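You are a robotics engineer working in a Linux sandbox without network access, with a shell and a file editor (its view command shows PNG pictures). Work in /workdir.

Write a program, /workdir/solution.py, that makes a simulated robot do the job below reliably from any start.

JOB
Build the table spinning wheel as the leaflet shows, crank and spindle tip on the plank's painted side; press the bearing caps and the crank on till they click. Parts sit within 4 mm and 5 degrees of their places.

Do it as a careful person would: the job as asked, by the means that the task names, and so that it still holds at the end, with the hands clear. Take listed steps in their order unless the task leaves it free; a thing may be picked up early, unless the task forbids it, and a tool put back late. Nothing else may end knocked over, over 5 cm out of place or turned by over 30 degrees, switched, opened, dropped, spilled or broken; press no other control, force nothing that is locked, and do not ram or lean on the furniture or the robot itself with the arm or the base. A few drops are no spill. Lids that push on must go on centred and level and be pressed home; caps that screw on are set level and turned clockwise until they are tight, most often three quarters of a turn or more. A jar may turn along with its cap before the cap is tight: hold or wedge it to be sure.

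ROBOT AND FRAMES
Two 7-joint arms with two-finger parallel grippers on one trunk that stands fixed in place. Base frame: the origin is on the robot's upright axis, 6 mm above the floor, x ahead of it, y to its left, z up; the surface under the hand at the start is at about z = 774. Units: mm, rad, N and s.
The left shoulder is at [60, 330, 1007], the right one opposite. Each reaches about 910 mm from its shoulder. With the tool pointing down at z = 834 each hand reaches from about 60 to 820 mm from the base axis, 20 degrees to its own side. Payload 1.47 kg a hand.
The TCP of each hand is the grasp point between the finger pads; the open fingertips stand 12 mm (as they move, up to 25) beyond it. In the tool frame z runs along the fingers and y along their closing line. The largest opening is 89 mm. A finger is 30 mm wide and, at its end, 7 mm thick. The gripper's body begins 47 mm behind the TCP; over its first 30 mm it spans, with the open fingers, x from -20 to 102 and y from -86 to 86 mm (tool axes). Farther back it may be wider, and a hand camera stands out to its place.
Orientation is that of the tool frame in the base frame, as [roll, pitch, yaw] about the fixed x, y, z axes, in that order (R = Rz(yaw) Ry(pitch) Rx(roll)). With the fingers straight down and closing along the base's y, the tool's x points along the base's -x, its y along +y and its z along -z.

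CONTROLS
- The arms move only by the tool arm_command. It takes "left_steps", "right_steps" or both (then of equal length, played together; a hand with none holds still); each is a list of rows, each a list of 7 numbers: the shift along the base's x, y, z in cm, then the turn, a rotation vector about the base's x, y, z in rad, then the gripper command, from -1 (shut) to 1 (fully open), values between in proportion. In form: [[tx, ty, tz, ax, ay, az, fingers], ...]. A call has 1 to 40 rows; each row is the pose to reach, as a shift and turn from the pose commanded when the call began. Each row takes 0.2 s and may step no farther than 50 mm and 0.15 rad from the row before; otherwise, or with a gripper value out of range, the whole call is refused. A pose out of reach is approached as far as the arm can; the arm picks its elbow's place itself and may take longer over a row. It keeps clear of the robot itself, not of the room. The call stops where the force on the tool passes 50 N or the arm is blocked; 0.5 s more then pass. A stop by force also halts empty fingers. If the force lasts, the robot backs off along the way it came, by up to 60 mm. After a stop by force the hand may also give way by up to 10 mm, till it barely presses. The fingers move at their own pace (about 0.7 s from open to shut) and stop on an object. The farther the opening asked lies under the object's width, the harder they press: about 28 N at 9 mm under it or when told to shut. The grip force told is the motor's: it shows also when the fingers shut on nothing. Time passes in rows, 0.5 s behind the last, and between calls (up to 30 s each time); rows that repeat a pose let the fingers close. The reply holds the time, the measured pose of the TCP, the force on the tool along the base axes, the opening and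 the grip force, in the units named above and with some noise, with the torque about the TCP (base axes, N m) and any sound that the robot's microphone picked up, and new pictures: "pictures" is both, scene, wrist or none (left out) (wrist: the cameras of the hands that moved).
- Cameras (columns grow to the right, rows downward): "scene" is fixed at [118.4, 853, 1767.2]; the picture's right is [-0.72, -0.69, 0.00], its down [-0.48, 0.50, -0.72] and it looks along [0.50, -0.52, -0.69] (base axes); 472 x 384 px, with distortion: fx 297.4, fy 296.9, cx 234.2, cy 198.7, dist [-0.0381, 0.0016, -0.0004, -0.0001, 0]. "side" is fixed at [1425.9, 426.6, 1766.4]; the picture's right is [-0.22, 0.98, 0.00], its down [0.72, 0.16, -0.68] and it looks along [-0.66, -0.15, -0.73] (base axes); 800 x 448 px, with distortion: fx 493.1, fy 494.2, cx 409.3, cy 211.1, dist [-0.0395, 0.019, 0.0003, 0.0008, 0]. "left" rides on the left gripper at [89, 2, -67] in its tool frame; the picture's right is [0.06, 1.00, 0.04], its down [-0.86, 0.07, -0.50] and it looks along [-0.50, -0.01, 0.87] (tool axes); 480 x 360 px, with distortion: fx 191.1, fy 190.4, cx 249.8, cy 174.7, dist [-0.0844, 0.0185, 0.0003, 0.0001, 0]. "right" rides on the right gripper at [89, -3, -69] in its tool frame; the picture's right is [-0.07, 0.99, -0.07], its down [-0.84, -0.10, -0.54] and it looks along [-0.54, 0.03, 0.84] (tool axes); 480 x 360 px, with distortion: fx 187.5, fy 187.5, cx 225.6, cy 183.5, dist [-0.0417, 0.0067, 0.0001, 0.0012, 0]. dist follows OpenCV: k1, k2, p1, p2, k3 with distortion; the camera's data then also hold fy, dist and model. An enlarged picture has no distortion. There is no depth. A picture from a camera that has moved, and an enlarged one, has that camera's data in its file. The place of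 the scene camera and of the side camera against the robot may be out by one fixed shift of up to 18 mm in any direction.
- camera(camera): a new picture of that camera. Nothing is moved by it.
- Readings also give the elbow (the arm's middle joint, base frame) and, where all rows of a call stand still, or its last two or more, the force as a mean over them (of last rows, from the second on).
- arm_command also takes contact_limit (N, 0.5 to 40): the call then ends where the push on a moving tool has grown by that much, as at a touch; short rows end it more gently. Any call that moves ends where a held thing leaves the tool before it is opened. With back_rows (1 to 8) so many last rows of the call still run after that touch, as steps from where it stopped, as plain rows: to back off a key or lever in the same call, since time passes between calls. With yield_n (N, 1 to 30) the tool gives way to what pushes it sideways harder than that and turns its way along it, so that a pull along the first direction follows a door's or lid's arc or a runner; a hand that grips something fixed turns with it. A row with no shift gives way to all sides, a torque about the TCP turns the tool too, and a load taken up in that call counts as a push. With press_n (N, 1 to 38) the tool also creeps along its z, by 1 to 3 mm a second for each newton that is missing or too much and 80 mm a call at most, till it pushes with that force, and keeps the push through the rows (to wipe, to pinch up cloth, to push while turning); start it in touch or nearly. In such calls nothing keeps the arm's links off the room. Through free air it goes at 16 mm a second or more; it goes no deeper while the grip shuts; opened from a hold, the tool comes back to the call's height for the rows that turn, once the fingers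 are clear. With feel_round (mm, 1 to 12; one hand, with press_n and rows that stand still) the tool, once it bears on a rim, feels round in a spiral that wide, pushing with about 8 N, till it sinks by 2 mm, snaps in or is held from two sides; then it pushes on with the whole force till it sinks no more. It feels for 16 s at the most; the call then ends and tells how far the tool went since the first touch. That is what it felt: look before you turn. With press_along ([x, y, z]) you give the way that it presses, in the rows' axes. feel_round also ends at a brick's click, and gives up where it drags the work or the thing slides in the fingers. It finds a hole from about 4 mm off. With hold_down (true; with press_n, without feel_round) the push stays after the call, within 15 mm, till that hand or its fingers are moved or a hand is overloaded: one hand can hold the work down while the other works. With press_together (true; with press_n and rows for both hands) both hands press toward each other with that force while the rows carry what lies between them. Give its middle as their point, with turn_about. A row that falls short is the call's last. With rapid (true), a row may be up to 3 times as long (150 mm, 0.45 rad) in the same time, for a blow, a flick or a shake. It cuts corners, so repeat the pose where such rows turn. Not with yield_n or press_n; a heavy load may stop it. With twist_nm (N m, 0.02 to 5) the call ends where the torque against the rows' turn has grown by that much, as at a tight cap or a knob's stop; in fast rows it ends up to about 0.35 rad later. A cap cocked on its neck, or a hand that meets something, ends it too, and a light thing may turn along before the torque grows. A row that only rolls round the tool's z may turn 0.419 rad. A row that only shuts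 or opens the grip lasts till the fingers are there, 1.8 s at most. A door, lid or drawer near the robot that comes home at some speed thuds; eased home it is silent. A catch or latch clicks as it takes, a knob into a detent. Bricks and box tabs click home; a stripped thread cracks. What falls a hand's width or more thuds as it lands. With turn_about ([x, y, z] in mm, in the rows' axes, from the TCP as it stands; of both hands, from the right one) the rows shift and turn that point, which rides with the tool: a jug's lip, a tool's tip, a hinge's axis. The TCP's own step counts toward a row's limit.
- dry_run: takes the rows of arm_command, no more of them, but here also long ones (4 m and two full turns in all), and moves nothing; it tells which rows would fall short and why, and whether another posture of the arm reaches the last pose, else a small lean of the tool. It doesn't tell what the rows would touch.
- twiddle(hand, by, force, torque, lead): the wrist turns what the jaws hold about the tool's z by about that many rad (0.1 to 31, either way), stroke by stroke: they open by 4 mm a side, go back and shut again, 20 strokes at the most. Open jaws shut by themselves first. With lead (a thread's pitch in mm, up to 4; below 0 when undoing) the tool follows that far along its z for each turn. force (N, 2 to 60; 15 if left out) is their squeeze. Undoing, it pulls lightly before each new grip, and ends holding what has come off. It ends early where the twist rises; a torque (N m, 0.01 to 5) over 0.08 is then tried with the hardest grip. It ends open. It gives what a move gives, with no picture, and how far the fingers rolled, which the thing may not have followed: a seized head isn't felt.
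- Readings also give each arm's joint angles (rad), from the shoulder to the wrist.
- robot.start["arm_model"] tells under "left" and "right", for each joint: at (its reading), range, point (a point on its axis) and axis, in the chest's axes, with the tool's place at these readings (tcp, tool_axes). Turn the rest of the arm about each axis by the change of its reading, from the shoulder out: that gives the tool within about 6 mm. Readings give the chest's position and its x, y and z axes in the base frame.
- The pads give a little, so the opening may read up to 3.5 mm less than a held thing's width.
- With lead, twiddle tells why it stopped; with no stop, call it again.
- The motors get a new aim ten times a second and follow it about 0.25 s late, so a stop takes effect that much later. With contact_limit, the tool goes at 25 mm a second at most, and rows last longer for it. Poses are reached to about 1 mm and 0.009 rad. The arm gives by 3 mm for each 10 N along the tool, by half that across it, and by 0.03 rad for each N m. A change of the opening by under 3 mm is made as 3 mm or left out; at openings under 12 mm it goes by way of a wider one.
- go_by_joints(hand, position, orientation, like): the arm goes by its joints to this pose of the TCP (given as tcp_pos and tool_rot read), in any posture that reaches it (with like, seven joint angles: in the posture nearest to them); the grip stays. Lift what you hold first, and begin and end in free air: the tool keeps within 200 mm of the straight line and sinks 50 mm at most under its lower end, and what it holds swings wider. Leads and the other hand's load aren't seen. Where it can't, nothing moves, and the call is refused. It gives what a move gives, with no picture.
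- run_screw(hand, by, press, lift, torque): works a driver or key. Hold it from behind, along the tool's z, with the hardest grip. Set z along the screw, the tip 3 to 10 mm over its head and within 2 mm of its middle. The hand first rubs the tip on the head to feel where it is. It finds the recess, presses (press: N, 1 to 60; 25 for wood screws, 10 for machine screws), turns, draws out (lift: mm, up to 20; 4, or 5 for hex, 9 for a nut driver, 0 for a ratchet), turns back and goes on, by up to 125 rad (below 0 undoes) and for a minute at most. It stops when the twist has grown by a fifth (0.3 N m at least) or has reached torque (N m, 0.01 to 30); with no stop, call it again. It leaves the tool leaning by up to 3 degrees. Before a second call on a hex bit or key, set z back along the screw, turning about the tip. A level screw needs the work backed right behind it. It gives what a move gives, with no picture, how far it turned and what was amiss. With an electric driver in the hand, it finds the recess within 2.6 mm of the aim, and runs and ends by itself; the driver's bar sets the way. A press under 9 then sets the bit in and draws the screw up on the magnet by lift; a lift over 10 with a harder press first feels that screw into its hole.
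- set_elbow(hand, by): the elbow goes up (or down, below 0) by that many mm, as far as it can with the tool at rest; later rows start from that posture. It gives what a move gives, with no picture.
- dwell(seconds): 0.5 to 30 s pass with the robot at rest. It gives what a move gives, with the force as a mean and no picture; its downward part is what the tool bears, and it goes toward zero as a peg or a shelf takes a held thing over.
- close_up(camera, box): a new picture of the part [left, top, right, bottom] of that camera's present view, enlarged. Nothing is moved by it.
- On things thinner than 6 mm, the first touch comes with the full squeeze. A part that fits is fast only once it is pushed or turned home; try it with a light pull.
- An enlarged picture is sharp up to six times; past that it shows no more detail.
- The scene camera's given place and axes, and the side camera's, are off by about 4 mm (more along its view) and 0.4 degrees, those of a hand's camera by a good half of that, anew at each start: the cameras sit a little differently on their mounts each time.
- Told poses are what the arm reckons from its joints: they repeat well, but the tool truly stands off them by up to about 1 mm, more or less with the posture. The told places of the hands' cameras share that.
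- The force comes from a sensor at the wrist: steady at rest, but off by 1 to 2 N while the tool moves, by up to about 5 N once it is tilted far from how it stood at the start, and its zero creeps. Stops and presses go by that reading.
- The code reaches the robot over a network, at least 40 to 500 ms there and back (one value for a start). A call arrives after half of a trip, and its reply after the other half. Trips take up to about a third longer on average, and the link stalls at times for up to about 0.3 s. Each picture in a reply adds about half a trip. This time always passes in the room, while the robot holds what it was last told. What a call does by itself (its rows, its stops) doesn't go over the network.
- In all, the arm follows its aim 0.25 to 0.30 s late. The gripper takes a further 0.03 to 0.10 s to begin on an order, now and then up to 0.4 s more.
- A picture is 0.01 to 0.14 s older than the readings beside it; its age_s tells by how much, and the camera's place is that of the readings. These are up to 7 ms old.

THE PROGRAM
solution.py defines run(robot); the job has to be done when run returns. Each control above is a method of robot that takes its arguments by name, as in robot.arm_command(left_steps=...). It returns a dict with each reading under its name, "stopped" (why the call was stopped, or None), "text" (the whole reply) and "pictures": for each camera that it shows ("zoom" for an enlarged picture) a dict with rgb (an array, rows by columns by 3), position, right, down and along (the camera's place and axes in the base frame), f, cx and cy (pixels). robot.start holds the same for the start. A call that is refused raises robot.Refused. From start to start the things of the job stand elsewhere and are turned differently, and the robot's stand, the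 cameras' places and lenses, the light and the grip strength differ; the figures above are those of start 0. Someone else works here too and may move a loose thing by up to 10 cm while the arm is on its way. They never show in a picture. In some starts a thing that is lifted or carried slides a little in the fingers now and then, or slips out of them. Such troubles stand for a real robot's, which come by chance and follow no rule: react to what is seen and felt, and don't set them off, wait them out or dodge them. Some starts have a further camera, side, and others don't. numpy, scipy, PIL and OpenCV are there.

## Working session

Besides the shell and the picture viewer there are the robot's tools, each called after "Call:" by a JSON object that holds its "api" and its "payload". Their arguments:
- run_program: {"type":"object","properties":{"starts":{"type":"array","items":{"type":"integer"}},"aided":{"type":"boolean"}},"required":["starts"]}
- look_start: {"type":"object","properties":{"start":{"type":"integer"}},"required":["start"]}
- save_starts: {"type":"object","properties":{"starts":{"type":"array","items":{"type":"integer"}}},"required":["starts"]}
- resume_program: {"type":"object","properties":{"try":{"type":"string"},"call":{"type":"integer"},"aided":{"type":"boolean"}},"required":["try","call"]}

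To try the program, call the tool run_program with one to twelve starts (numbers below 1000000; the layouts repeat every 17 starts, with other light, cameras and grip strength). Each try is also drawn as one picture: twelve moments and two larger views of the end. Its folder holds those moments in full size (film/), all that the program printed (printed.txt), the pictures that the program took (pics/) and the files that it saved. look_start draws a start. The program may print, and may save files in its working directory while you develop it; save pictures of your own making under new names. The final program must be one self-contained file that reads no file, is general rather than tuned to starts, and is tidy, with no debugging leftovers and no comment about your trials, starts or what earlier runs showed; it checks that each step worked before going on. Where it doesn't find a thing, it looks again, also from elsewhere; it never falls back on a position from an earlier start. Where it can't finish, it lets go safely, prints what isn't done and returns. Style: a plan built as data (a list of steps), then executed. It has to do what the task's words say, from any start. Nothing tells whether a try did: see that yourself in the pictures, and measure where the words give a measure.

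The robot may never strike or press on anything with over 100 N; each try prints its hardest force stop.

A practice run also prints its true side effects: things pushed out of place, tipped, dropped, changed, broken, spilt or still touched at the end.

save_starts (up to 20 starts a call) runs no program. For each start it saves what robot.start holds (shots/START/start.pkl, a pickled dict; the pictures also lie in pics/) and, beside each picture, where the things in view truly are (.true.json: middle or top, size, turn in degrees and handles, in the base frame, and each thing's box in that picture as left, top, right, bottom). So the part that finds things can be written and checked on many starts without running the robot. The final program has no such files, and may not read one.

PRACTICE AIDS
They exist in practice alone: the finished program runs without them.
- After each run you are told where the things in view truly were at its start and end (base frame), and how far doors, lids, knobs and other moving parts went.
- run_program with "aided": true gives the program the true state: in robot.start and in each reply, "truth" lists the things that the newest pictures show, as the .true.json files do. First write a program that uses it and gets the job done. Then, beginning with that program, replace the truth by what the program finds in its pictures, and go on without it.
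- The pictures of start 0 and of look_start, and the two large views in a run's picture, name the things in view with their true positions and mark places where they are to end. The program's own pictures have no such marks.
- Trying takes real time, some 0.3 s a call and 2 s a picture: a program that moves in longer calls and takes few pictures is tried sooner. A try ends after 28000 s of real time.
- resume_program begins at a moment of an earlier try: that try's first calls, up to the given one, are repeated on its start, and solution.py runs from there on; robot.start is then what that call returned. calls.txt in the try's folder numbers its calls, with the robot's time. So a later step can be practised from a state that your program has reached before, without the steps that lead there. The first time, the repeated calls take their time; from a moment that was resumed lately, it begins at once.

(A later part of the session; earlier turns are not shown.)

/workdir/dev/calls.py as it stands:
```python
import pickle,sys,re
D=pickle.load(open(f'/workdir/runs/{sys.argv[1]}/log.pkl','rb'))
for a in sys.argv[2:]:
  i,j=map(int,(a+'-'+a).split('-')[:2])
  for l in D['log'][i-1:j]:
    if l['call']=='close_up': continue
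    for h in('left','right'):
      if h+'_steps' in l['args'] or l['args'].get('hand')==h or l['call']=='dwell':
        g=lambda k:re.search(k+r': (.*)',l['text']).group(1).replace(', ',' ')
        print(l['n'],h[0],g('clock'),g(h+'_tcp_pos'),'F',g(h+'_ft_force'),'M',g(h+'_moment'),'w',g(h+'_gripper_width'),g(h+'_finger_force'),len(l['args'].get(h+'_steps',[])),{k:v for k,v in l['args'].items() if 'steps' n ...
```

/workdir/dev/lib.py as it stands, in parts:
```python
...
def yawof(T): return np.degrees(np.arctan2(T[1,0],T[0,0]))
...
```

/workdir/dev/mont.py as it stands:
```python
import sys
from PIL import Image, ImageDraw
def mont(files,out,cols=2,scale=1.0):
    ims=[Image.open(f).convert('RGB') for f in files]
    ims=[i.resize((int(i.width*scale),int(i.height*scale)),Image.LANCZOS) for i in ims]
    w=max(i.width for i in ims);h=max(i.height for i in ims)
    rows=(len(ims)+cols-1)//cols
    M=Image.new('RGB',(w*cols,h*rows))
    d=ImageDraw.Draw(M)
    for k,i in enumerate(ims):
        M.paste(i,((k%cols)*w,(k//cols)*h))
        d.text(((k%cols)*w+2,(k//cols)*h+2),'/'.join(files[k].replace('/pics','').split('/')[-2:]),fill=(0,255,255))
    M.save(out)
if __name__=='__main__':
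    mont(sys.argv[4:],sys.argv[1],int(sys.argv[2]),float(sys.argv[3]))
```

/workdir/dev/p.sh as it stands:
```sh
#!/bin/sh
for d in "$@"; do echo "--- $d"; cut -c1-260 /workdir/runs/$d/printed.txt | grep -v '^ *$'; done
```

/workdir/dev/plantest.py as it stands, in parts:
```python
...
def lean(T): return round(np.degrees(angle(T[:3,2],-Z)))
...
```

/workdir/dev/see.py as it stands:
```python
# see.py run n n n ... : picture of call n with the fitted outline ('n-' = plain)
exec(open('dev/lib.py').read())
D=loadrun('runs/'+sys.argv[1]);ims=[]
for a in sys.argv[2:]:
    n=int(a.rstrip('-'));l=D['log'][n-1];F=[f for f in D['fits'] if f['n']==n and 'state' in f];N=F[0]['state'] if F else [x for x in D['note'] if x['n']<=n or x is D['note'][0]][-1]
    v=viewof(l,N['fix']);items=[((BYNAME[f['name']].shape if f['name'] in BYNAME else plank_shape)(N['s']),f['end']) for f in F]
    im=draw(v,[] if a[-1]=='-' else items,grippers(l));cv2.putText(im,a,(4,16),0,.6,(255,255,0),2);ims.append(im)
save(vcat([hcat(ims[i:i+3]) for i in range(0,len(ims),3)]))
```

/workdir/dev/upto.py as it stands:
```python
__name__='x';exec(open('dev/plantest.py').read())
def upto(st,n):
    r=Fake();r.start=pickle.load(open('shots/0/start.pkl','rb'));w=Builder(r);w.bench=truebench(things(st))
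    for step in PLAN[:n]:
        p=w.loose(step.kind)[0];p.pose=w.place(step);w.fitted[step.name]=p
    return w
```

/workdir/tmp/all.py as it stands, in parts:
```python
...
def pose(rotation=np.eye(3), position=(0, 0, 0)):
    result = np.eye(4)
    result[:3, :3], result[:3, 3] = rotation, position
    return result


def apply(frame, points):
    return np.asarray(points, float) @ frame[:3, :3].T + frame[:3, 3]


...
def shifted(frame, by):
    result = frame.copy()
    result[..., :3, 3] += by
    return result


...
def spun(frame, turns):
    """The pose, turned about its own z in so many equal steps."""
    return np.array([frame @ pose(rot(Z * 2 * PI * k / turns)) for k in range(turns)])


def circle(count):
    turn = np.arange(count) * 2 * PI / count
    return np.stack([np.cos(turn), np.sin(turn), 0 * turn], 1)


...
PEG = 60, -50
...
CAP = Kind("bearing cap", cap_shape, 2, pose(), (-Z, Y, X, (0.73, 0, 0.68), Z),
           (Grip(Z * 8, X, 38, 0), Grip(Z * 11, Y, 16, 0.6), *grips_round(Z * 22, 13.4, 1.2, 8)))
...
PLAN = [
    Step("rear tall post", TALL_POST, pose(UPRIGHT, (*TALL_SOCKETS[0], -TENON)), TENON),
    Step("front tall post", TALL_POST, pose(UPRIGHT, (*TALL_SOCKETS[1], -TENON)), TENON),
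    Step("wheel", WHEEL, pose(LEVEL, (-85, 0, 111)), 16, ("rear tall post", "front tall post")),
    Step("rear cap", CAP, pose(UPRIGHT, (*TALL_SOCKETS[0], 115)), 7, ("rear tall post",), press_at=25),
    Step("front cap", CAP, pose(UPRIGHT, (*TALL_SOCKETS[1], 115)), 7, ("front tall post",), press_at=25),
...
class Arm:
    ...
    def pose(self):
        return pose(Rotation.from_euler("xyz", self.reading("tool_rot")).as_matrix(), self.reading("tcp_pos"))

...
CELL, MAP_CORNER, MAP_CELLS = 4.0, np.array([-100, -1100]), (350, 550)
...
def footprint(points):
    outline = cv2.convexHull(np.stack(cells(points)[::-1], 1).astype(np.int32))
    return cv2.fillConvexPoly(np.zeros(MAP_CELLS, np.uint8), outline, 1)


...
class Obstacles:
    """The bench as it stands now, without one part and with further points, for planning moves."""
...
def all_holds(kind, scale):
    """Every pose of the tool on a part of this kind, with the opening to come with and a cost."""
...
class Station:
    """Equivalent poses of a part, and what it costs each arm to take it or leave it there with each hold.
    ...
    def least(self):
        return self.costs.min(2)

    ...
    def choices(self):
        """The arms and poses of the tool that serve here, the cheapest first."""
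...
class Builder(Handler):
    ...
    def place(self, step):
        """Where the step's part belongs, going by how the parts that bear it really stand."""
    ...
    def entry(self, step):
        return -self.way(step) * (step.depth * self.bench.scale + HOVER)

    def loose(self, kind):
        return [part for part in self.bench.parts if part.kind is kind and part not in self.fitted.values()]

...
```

Call:
{"api": "run_program", "payload": {"starts": [7,0], "aided": true}}

```text
start 7: the program ran to its end; ended at 268 s after 150 calls; force stops 0; side effects: sw cap1 is still touched; picture: runs/018_start7/film.png
truly, at the start (base frame, mm): spinning wheel plank middle [484.0, 149.0, 807.0], turned 158.0 degrees; tall post middle [610.0, 486.0, 846.0], turned 93.0 degrees; short post middle [508.0, -141.0, 818.0], turned -98.0 degrees; tall post middle [615.0, 390.0, 846.0], turned 93.0 degrees; short post middle [502.0, -207.0, 818.0], turned 85.0 degrees; spoked wheel middle [707.0, 443.0, 885.0], turned -87.0 degrees; green spindle middle [637.0, -295.0, 818.0], turned -95.0 degrees; distaff middle [697.0, -161.0, 858.0], turned -19.0 degrees; dressed wool cone middle [629.0, -199.0, 824.0], turned -99.0 degrees; blue yarn bobbin middle [598.0, -155.0, 818.0], turned 161.0 degrees; bearing cap middle [546.0, 503.0, 808.0], turned 165.0 degrees; bearing cap middle [537.0, 397.0, 808.0], turned 85.0 degrees; red crank middle [501.0, -269.0, 815.0], turned 79.0 degrees; spindle parts board middle [597.0, -220.0, 799.0], turned -95.0 degrees; wheel parts board middle [650.0, 440.0, 832.0], turned -87.0 degrees
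truly, at the end (base frame, mm): spinning wheel plank middle [484.0, 149.0, 807.0], turned 158.0 degrees; tall post middle [572.0, 152.0, 849.0], turned -22.0 degrees; short post middle [508.0, -141.0, 818.0], turned -98.0 degrees; tall post middle [547.0, 88.0, 849.0], turned -22.0 degrees; short post middle [502.0, -207.0, 818.0], turned 85.0 degrees; spoked wheel middle [563.0, 128.0, 905.0], turned 158.0 degrees; green spindle middle [637.0, -295.0, 818.0], turned -95.0 degrees; distaff middle [697.0, -161.0, 858.0], turned -19.0 degrees; dressed wool cone middle [629.0, -199.0, 824.0], turned -99.0 degrees; blue yarn bobbin middle [598.0, -155.0, 818.0], turned 161.0 degrees; bearing cap middle [546.0, 503.0, 808.0], turned 165.0 degrees; bearing cap middle [548.0, 88.0, 940.0], turned 158.0 degrees; red crank middle [501.0, -269.0, 815.0], turned 79.0 degrees; spindle parts board middle [597.0, -220.0, 799.0], turned -95.0 degrees; sugar loaf middle [885.0, 169.0, 889.0], turned 54.0 degrees; wheel parts board middle [650.0, 440.0, 832.0], turned -87.0 degrees
truly, parts that move: pepper mill crank turns from 0 (shut) to 360 (open) degrees: 0 at the start, 0 to 0 on the way, 0 at the end

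start 0: the program ran to its end; ended at 628 s after 315 calls; force stops 0; side effects: sw stub1 is still touched; picture: runs/018_start0/film.png
truly, at the start (base frame, mm): spinning wheel plank middle [512.0, -13.0, 806.0], turned 30.0 degrees; tall post middle [586.0, -333.0, 847.0], turned 76.0 degrees; short post middle [640.0, 379.0, 818.0], turned 64.0 degrees; tall post middle [560.0, -427.0, 847.0], turned 75.0 degrees; short post middle [609.0, 317.0, 818.0], turned -26.0 degrees; spoked wheel middle [667.0, -406.0, 887.0], turned -105.0 degrees; green spindle middle [706.0, 182.0, 818.0], turned -116.0 degrees; distaff middle [814.0, 288.0, 860.0], turned 155.0 degrees; dressed wool cone middle [727.0, 229.0, 824.0], turned -91.0 degrees; blue yarn bobbin middle [727.0, 327.0, 818.0], turned 99.0 degrees; bearing cap middle [514.0, -300.0, 808.0], turned -10.0 degrees; bearing cap middle [483.0, -409.0, 808.0], turned -59.0 degrees; red crank middle [576.0, 254.0, 815.0], turned -49.0 degrees; small green t-shirt middle [466.0, 748.0, 809.0], its own corners (two of the hem, then the upper outer ends) [[441.0, 702.0, 781.0], [453.0, 766.0, 781.0], [453.0, 835.0, 781.0], [497.0, 679.0, 781.0]], the middle of its top edge [485.0, 801.0, 802.0], 20% lying open; small wicker basket middle [460.0, 747.0, 811.0], turned -95.0 degrees; saffron mortar middle [677.0, 646.0, 808.0], turned -95.0 degrees
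truly, at the end (base frame, mm): spinning wheel plank middle [512.0, -13.0, 806.0], turned 30.0 degrees; tall post middle [422.0, -23.0, 851.0], turned 30.0 degrees; short post middle [639.0, 378.0, 818.0], turned 64.0 degrees; tall post middle [458.0, -85.0, 851.0], turned 30.0 degrees; short post middle [627.0, 83.0, 836.0], turned -150.0 degrees; spoked wheel middle [444.0, -61.0, 908.0], turned 30.0 degrees; green spindle middle [707.0, 183.0, 818.0], turned -116.0 degrees; distaff middle [814.0, 288.0, 860.0], turned 155.0 degrees; dressed wool cone middle [728.0, 229.0, 824.0], turned -91.0 degrees; blue yarn bobbin middle [726.0, 327.0, 818.0], turned 99.0 degrees; bearing cap middle [422.0, -23.0, 923.0], turned 29.0 degrees; bearing cap middle [458.0, -85.0, 923.0], turned -150.0 degrees; red crank middle [477.0, -117.0, 888.0], turned 30.0 degrees; spindle parts board middle [696.0, 269.0, 799.0], turned -116.0 degrees; sugar loaf middle [912.0, -17.0, 888.0], turned 49.0 degrees; rock candy stick middle [976.0, 267.0, 782.0], turned -83.0 degrees
```

```bash
cd /workdir; dev/p.sh 018_start7 018_start0
```

```text
--- 018_start7
  unwind right [ 0.2  0.2 -1.   1.4  0.2  1.6 -0.2]
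  unwind left [ 0.1  0.2 -0.9  1.4  0.2  1.6 -0.2]
   #41 stopped in row 10 (right hand): F changed by as much as was asked [0.1, 0.2, -0.1]
felt 800.8 seen 800.9
== #55 t=102 rear tall post
  pick left lean [0, 0] open 25
  #57 see tall post 0.68 d[-0.4 -0.6 -0. ] r[-0.  -0.   0.3] err [-0.4  0.4  0.1]
  #64 see HELD tall post 0.72 d[-0.5  0.   0.3] r[-0.2 -0.1  0. ] err [-0.2 -0.3 -0.1]
  #72 see HELD tall post 0.70 d[-0.1  0.2  0.3] r[0.1 0.3 0.2] err [ 0.1  1.  -0.4]
  #73 see plank 0.94 d[ 0.   0.1 -0. ] r[-0. -0. -0.] err [0.6 0.6 0.5]
   #77 stopped in row 10 (left hand): F changed by as much as was asked [0.2, -0.2, 0.5]
  #77 short -1.2 w 15.2
  #81 see tall post 0.66 d[ 0.6  0.2 -0.3] r[-0.2  0.6 -0. ] err [0.5 0.2 2. ]
  off [-0.2 -0.2 -0.3] [ 0.  -0.6 -0. ]
== #81 t=166 front tall post
  pick left lean [0, 0] open 25
  #83 see tall post 0.63 d[-0.4 -0.4 -0. ] r[-0.  -0.  -0.2] err [-0.3 -0.3  0.4]
  #90 see HELD tall post 0.65 d[-0.7 -0.2  0.4] r[ 0.  -0.1 -0.1] err [ 0.6 -1.  -0.1]
  #98 see HELD tall post 0.59 d[-0.1 -0.2  0.3] r[ 0.1  0.2 -0.2] err [-0.3  1.1  0.1]
  #99 see plank 0.86 d[-0.   0.3 -0. ] r[ 0. -0.  0.] err [0.6 0.8 0.5]
   #103 stopped in row 10 (left hand): F changed by as much as was asked [0.2, -0.1, 0.6]
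  #103 short -1.1 w 15.2
  #107 see tall post 0.66 d[ 0.4 -0.2 -0.4] r[0.2 0.5 0.1] err [0.9 0.1 1.9]
  off [-0.4 -0.3 -0.4] [ 0.1 -0.6 -0.1]
== #107 t=205 wheel
  pick left lean [0, 0] open 59
  #109 see wheel 0.64 d[-0.5 -1.1  0. ] r[-0.   0.  -0.1] err [-0.2 -0.7 -0.4]
  #115 see HELD wheel 0.70 d[ 0.1 -0.1 -0.4] r[0.2 0.4 0.1] err [-0.6 -0.2  0.1]
  #123 see HELD wheel 0.55 d[0.1 0.1 0. ] r[-0.1  0.6 -0.1] err [0.7 0.4 0.2]
  #124 see tall post 0.50 d[-0.2  0.4 -0. ] r[-0.  -0.  -0.2] err [0.3 0.6 2. ]
  #125 see tall post 0.59 d[-0.3 -0.   0. ] r[ 0. -0. -1.] err [0.6 0.1 1.9]
  #129 short -1.9 w 22.4
  #132 see wheel 0.63 d[ 0.4 -0.3 -0.4] r[-0.  0. -0.] err [ 1.8 -0.5  1.2]
  off [-1.9 -0.5 -0.3] [-0.   0.3  0.2]
== #132 t=240 rear cap
  pick left lean [0, 1] open 46
  #135 see bearing cap 0.56 d[0.  0.5 0. ] r[-0.  -0.  -0.2] err [-0.1  0.5  0.9]
  #142 see HELD bearing cap 0.50 d[0.1 0.1 0.2] r[-0.2  0.3  0.2] err [0.  0.3 0.8]
  #149 see HELD bearing cap 0.10 d[1.9 0.2 1.7] r[-0.3 -0.5  0.2] err [-0.6  0.   0.2]
  #150 see HELD bearing cap 0.11 d[1.9 0.2 1.8] r[-0.3 -0.5  0.2] err [0.4 0.  0.2]
Traceback (most recent call last):
  File "solution.py", line 2103, in run
    try: _run(Rec(robot))
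         ~~~~^^^^^^^^^^^^
  File "solution.py", line 2041, in run
    builder.carry_out(step)
    ~~~~~~~~~~~~~~~~~^^^^^^
  File "solution.py", line 2073, in new
    r=old(s,*a,**k)
  File "solution.py", line 2033, in carry_out
    self.advance(step)
    ~~~~~~~~~~~~^^^^^^
  File "solution.py", line 2020, in advance
    self.insert(step, legs[-1], turn)
    ~~~~~~~~~~~^^^^^^^^^^^^^^^^^^^^^^
  File "solution.py", line 1971, in insert
    raise Trouble(f"the {step.name} was not seen in the fingers")
<run_path>.Trouble: the rear cap was not seen in the fingers
--- 018_start0
   #39 stopped in row 10 (right hand): F changed by as much as was asked [-0.1, -0.1, 1.6]
felt 799.8 seen 800.0
  unwind right [ 0.   0.2 -0.8  1.4  0.2  1.6 -0.2]
== #54 t=115 rear tall post
  pick right lean [0, 0] open 26
  #57 see tall post 0.67 d[-0.1 -0.2 -0. ] r[-0.   0.  -0.1] err [-0.5 -0.6  0.1]
  #64 see HELD tall post 0.69 d[-0.8  0.1  0.4] r[ 0.  -0.   0.1] err [-0.6 -1.4 -0.4]
  #72 see HELD tall post 0.63 d[-0.2  0.3 -0.2] r[-0.2  0.3  0.3] err [-1.3 -0.2 -0.1]
  #73 see plank 0.96 d[-0.1 -0.4  0. ] r[-0. -0. -0.] err [ 0.3 -0.3  0.8]
   #77 stopped in row 10 (right hand): F changed by as much as was asked [-0.3, -0.3, 0.2]
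  #77 short -0.8 w 15.5
  #81 see tall post 0.66 d[-0.3  0.3 -0.4] r[-0.4  0.5 -0.1] err [-0.2  0.   0.7]
  off [-0.1  0.5 -0.4] [-0.   0.3 -0.1]
== #81 t=191 front tall post
  pick right lean [0, 0] open 26
  #83 see tall post 0.66 d[-0.  -0.3 -0. ] r[-0.  -0.  -0.4] err [-0.5 -1.2  0.1]
  #88 see HELD tall post 0.66 d[-0.8 -0.2  0.5] r[ 0.  -0.1 -0.2] err [ 0.  -2.  -0.4]
  #96 see HELD tall post 0.72 d[-0.4 -0.1  0.6] r[-0.1  0.3 -0.1] err [-1.3 -0.7 -0.1]
  #97 see plank 0.87 d[-0.   0.3 -0. ] r[-0. -0.  0.] err [0.3 0.1 0.8]
   #99 stopped in row 10 (right hand): F changed by as much as was asked [0.0, -0.3, -0.4]
  #99 short -0.9 w 15.5
  #103 see tall post 0.70 d[-0.4 -0.3 -0.3] r[-0.2  0.4 -0.7] err [-0.9 -0.7  0.7]
  off [-0.4 -0.1 -0.3] [-0.1  0.3 -0.9]
== #103 t=227 wheel
  pick right lean [15, 15] open 60
  #105 see wheel 0.65 d[0.3 1.  0. ] r[-0.  -0.   0.2] err [ 0.2  0.4 -0.1]
  #111 see HELD wheel 0.64 d[-0.   0.1 -0.2] r[0.1 0.3 0.1] err [-0.   0.   0.2]
  #119 see HELD wheel 0.63 d[0.2 0.1 0.4] r[ 0.   0.3 -0. ] err [ 0.2  0.3 -0.4]
  #120 see tall post 0.48 d[ 0.3  0.1 -0. ] r[-0.  -0.  -0.2] err [0.1 0.1 0.7]
  #121 see tall post 0.59 d[ 0.1  0.3 -0. ] r[-0.  -0.   0.2] err [-0.7 -0.4  0.7]
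   #123 stopped in row 10 (right hand): F changed by as much as was asked [0.0, 0.2, -2.3]
  #123 short -1.6 w 23.7
  #126 see wheel 0.66 d[ 0.6  0.1 -0.7] r[0. 0. 0.] err [0.9 0.8 0.4]
  off [ 1.2  0.2 -0.8] [0.1 0.2 0.1]
== #126 t=265 rear cap
  pick right lean [0, 0] open 47
  #128 see bearing cap 0.80 d[-0.1 -0.5  0. ] r[-0.   0.  -0.4] err [ 0.1 -0.7  0.1]
  #134 see HELD bearing cap 0.62 d[-0.5 -0.6  0.3] r[ 0.1 -1.   0.3] err [ 0.3 -1.2 -0.1]
  #141 see HELD bearing cap 0.59 d[-0.6 -0.2  0.1] r[-0.1  0.8  0.2] err [ 1.  -1.5 -0.8]
  #142 see tall post 0.78 d[ 0.3 -0.1 -0. ] r[-0.  -0.  -0.4] err [ 0.4 -0.   0.7]
   #144 stopped in row 7 (right hand): F changed by as much as was asked [0.0, -0.1, 0.6]
  #144 short -0.1 w 37.4
  #148 see bearing cap 0.62 d[-0.7 -0.  -0.2] r[-0.3 -0.4 -1.3] err [ 0.8 -1.   0.8]
   #160 heard: snap [-0.5, 0.0, 11.0]
  #155-161 pressed
  off [ 0.6 -0.3 -0.6] [-0.5  0.1 -1.9]
== #164 t=336 front cap
  pick right lean [0, 0] open 47
  #167 see bearing cap 0.79 d[-0.9 -0.5  0. ] r[-0.  -0.   0.6] err [-1.  -0.6  0.3]
  #174 see HELD bearing cap 0.65 d[-0.7 -0.1  0.2] r[0.  1.6 0. ] err [-1.5 -0.9 -0.1]
  #181 see HELD bearing cap 0.55 d[-0.3 -0.1 -0.4] r[0.1 1.1 0. ] err [-1.5  1.8  0.5]
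  #182 see tall post 0.73 d[ 0.2  0.3 -0. ] r[ 0.  -0.   0.4] err [-0.5 -0.1  0.7]
   #186 stopped in row 7 (right hand): F changed by as much as was asked [-0.3, -0.3, 0.9]
  #186 short 0.3 w 37.4
  #190 see bearing cap 0.56 d[-0.7  0.4  0.1] r[-0.9 -0.5 -0.3] err [-0.2  1.3  1.1]
   #205 heard: snap [-1.6, 0.7, 20.9]
  #197-206 pressed
  off [ 0.6  0.4 -0.3] [-0.9 -0.1 -0.4]
== #209 t=417 crank
  pick left lean [0, 0] open 33
  #211 see crank 0.61 d[ 0.1 -0.1 -0. ] r[-0.  -0.   0.6] err [-0.4 -0.1  0.6]
  #218 see HELD crank 0.74 d[ 2. -0.  1.] r[ 0.1 -3.3 -0.1] err [1.1 1.1 0.7]
  #226 see HELD crank 0.70 d[-0.1 -0.2  0.2] r[ 0.1  0.1 -0.1] err [ 0.  -0.9  0.4]
   #230 stopped in row 4 (left hand): F changed by as much as was asked [0.2, -0.2, 0.3]
  #230 short -1.4 w 22.6
  pick right lean [30, 60] open 33
  #237 see crank 0.66 d[ 0.2 -1.4  0. ] r[-0.  -0.   0.1] err [ 0.2 -0.3  0.6]
  #244 see HELD crank 0.73 d[ 0.3  0.1 -0.6] r[ 0.1 -0.7 -0.1] err [ 0.2 -0.4  1. ]
  #259 see HELD crank 0.59 d[ 0.1 -0.1  0.2] r[-0.3  0.2 -0.4] err [-0.2 -0.4  0.4]
  #260 see wheel 0.73 d[-0.4 -0.6 -0. ] r[-0.  -0.  -0.4] err [-0.4  0.2  0.4]
   #264 stopped in row 10 (right hand): F changed by as much as was asked [1.7, -1.2, -1.0]
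  #264 short 2.6 w 22.6
  #268 see crank 0.64 d[ 1.7 -2.3 -1.1] r[ 0.8 -0.2  0.5] err [ 0.5 -0.4  0.4]
   #279 heard: snap [-7.6, 14.6, 5.8]
  #275-280 pressed
  off [ 0.9 -3.1 -2.2] [ 0.3 -0.5 -0.1]
== #287 t=572 rear short post
  pick left lean [0, 0] open 32
  #289 see short post 0.80 d[-0.5 -0.  -0. ] r[-0.   0.  -1.5] err [-0.2 -0.4  0.1]
  #296 see HELD short post 0.80 d[-0.4  0.2  0.2] r[ 0.2 -0.7  0.1] err [-0.3 -1.  -0.1]
  #296-307 rocked
  #311 see HELD short post 0.78 d[ 0.6 -0.1  1. ] r[-0.4  0.1 -0. ] err [-0.4  0.4  0.6]
  #312 see plank 0.98 d[-0.4  0.5 -0. ] r[0. 0. 0.] err [-0.1  0.5  0.8]
   #315 stopped in row 5 (left hand): F changed by as much as was asked [0.0, 0.2, -0.2]
  #315 short 13.3 w 21.5
Traceback (most recent call last):
  File "solution.py", line 2103, in run
    try: _run(Rec(robot))
         ~~~~^^^^^^^^^^^^
  File "solution.py", line 2041, in run
    builder.carry_out(step)
    ~~~~~~~~~~~~~~~~~^^^^^^
  File "solution.py", line 2073, in new
    r=old(s,*a,**k)
  File "solution.py", line 2033, in carry_out
    self.advance(step)
    ~~~~~~~~~~~~^^^^^^
  File "solution.py", line 2020, in advance
    self.insert(step, legs[-1], turn)
    ~~~~~~~~~~~^^^^^^^^^^^^^^^^^^^^^^
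  File "solution.py", line 1984, in insert
    raise Trouble(f"the {step.name} does not go in")
<run_path>.Trouble: the rear short post does not go in
```

```bash
cd /workdir
rm -f tmp/a.png; python3 dev/see.py 018_start7 142 149 149- ; cp tmp/a.png tmp/b.png;  python3 dev/see.py 018_start0 296 311 312; python3 dev/mont.py tmp/c.png 1 1 tmp/b.png tmp/a.png; python3 dev/calls.py 018_start0 294-315; python3 dev/calls.py 018_start7 140-150
```

```text
294 l 584.6 [608.7 316.3 847.1] F [0.3 0.0 -0.2] M [-0.02 0.05 0.0] w 31.4 0.0 3 {'contact_limit': 5.0}
295 l 585.9 [608.7 316.2 847.5] F [-0.1 -0.1 0.1] M [-0.01 0.0 0.0] w 21.5 27.8 2 
297 l 587.7 [608.2 316.1 849.0] F [0.6 -0.6 -6.1] M [-0.02 0.06 0.01] w 21.5 27.5 2 
298 l 591.2 [607.6 316.3 850.4] F [-0.8 0.6 -4.2] M [0.01 0.14 0.0] w 21.5 28.8 13 
299 l 594.5 [608.8 316.2 852.1] F [-0.5 -0.5 0.4] M [-0.04 0.03 0.0] w 21.5 27.8 13 
300 l 595.7 [608.6 316.3 853.5] F [0.7 -0.6 -6.0] M [-0.05 0.09 0.02] w 21.5 28.5 2 
301 l 599.0 [608.6 316.0 855.1] F [0.1 -0.8 -2.3] M [-0.11 0.07 0.0] w 21.5 27.6 13 
302 l 600.2 [608.5 316.1 857.8] F [0.3 -0.1 -6.0] M [-0.04 0.07 0.0] w 21.5 27.6 2 
303 l 603.6 [608.6 315.6 859.6] F [0.6 -1.1 -5.8] M [-0.03 0.09 -0.03] w 21.5 27.6 13 
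304 l 606.9 [608.8 316.1 861.1] F [1.1 -1.4 -2.7] M [-0.11 0.03 -0.01] w 21.5 28.2 13 
305 l 608.1 [608.7 316.1 862.9] F [0.8 -0.8 -5.9] M [-0.02 0.05 -0.01] w 21.5 28.0 2 
306 l 611.4 [608.8 316.3 863.8] F [0.1 0.1 -0.4] M [-0.02 0.01 0.0] w 21.5 28.8 13 
307 l 612.6 [608.8 316.4 867.6] F [0.1 0.1 -0.5] M [-0.03 0.02 0.0] w 21.5 28.3 2 
308 l 614.6 [608.8 316.3 930.7] F [0.4 0.1 -0.4] M [-0.02 0.06 0.0] w 21.5 28.2 6 
309 l 619.2 [627.2 83.0 931.2] F [0.3 -0.1 -0.3] M [0.0 0.04 0.0] w 21.5 27.7 19 
310 l 622.1 [627.2 83.1 879.2] F [0.3 0.1 -0.5] M [-0.02 0.05 0.0] w 21.5 27.7 3 {'contact_limit': 5.0}
313 l 624.5 [627.0 85.3 872.8] F [0.3 -0.2 -0.6] M [0.02 0.06 0.0] w 21.5 27.9 3 
314 l 625.8 [626.3 84.4 872.9] F [0.3 -0.2 -0.4] M [0.02 0.06 0.0] w 21.5 28.1 3 
315 l 627.6 [626.4 84.8 866.5] F [0.0 0.2 -0.2] M [0.02 0.08 0.0] w 21.5 28.3 10 {'contact_limit': 5.0}
140 l 255.9 [528.7 397.6 823.0] F [-0.1 0.0 0.0] M [0.0 -0.03 -0.01] w 46.4 0.2 4 {'contact_limit': 5.0}
141 l 257.1 [528.6 397.6 823.0] F [-0.1 0.0 0.1] M [0.0 -0.03 0.0] w 36.0 27.7 2 
143 l 258.6 [528.5 397.8 826.2] F [0.3 -0.1 0.2] M [0.02 0.04 0.0] w 36.0 27.6 2 
144 l 259.6 [529.3 397.7 830.9] F [0.4 -0.3 -0.2] M [0.04 0.05 -0.01] w 36.0 27.4 2 
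145 l 260.7 [528.6 398.0 838.5] F [0.4 -0.2 -0.3] M [0.03 0.06 -0.01] w 36.0 28.1 3 
146 l 261.9 [528.9 397.8 846.7] F [0.2 -0.1 -0.3] M [0.02 0.03 -0.01] w 36.0 27.7 3 
147 l 263.6 [528.8 397.7 890.1] F [0.2 -0.3 -0.5] M [0.05 0.03 0.0] w 36.0 28.3 5 
148 l 267.4 [545.9 80.0 954.5] F [0.2 -0.1 -0.1] M [0.0 0.02 0.0] w 36.0 27.9 16 
```

View /workdir/tmp/c.png

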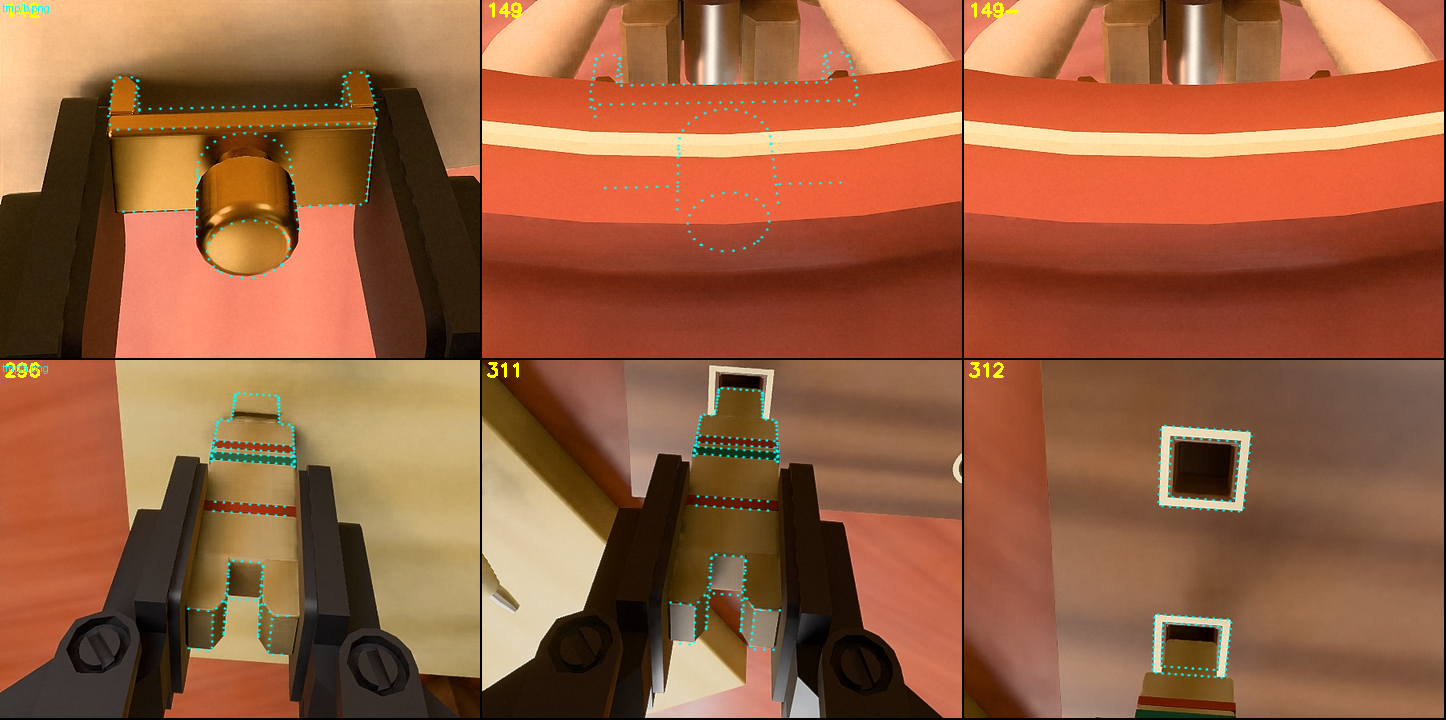

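```bash
cd /workdir && cat > tmp/t.py <<'EOF'
exec(open('dev/upto.py').read())
w=upto(4,3);b=w.bench;step=PLAN[3]
print('plank',b.plank.pose[:3,3],yawof(b.plank.pose),[ (x.pose[:3,3],yawof(x.pose)) for x in b.boards], 'peg',apply(b.plank.pose,[*PEG,0]),'cap',w.place(step)[:3,3])
mv=[b.plank,*w.fitted.values()]
for d in (25,45):
  for k,way in enumerate(circle(12)):
    for t in mv: t.pose=shifted(t.pose,way*d)
    p=w.loose(CAP)[0]
    st=Station(Obstacles(b,p),w.arms,p.shape.cloud,spun(w.place(step),2),all_holds(CAP,b.scale),w.entry(step))
    c=next(st.choices(),None)
    gap=min(cv2.distanceTransform(1-footprint(x.corners),cv2.DIST_L2,5)[footprint(b.plank.corners)>0].min()*CELL for x in b.boards)
    if c: print(d,k*30,c[0].name,lean(c[1]),st.least.min(),'gap',gap)
    for t in mv: t.pose=shifted(t.pose,-way*d)
EOF
export OMP_NUM_THREADS=1 OPENBLAS_NUM_THREADS=1; python3 tmp/t.py; rm -f tmp/a.png; ls runs/018_start0/pics | head -20
```

```text
plank [661.   78.  794.3] -147.0 [(array([679.6 , 401.15, 790.56]), np.float64(-85.0)), (array([ 701.48, -196.17,  790.56]), np.float64(-95.0))] peg [583.45  87.26 794.3 ] cap [745.96  93.05 901.79]
25 0 right 75 5.714027 gap 5.6
25 30 right 75 5.7265563 gap 17.5752
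25 60 right 75 5.6063466 gap 28.775198
25 270 right 75 5.251777 gap 0.0
25 300 right 75 5.381379 gap 0.0
25 330 right 75 5.600394 gap 0.0
45 60 right 75 5.8996787 gap 32.0
45 150 left 0 1.3235875 gap 44.0
45 180 left 0 1.3190247 gap 40.750397
45 270 right 75 5.253382 gap 0.0
45 300 right 75 5.495385 gap 0.0
45 330 right 75 5.7975316 gap 0.0
000_left.json
000_left.png
000_right.json
000_right.png
000_scene.json
000_scene.png
000_side.json
000_side.png
005_zoom.json
005_zoom.png
007_zoom.json
007_zoom.png
009_zoom.json
009_zoom.png
011_zoom.json
011_zoom.png
012_zoom.json
012_zoom.png
015_zoom.json
015_zoom.png
```

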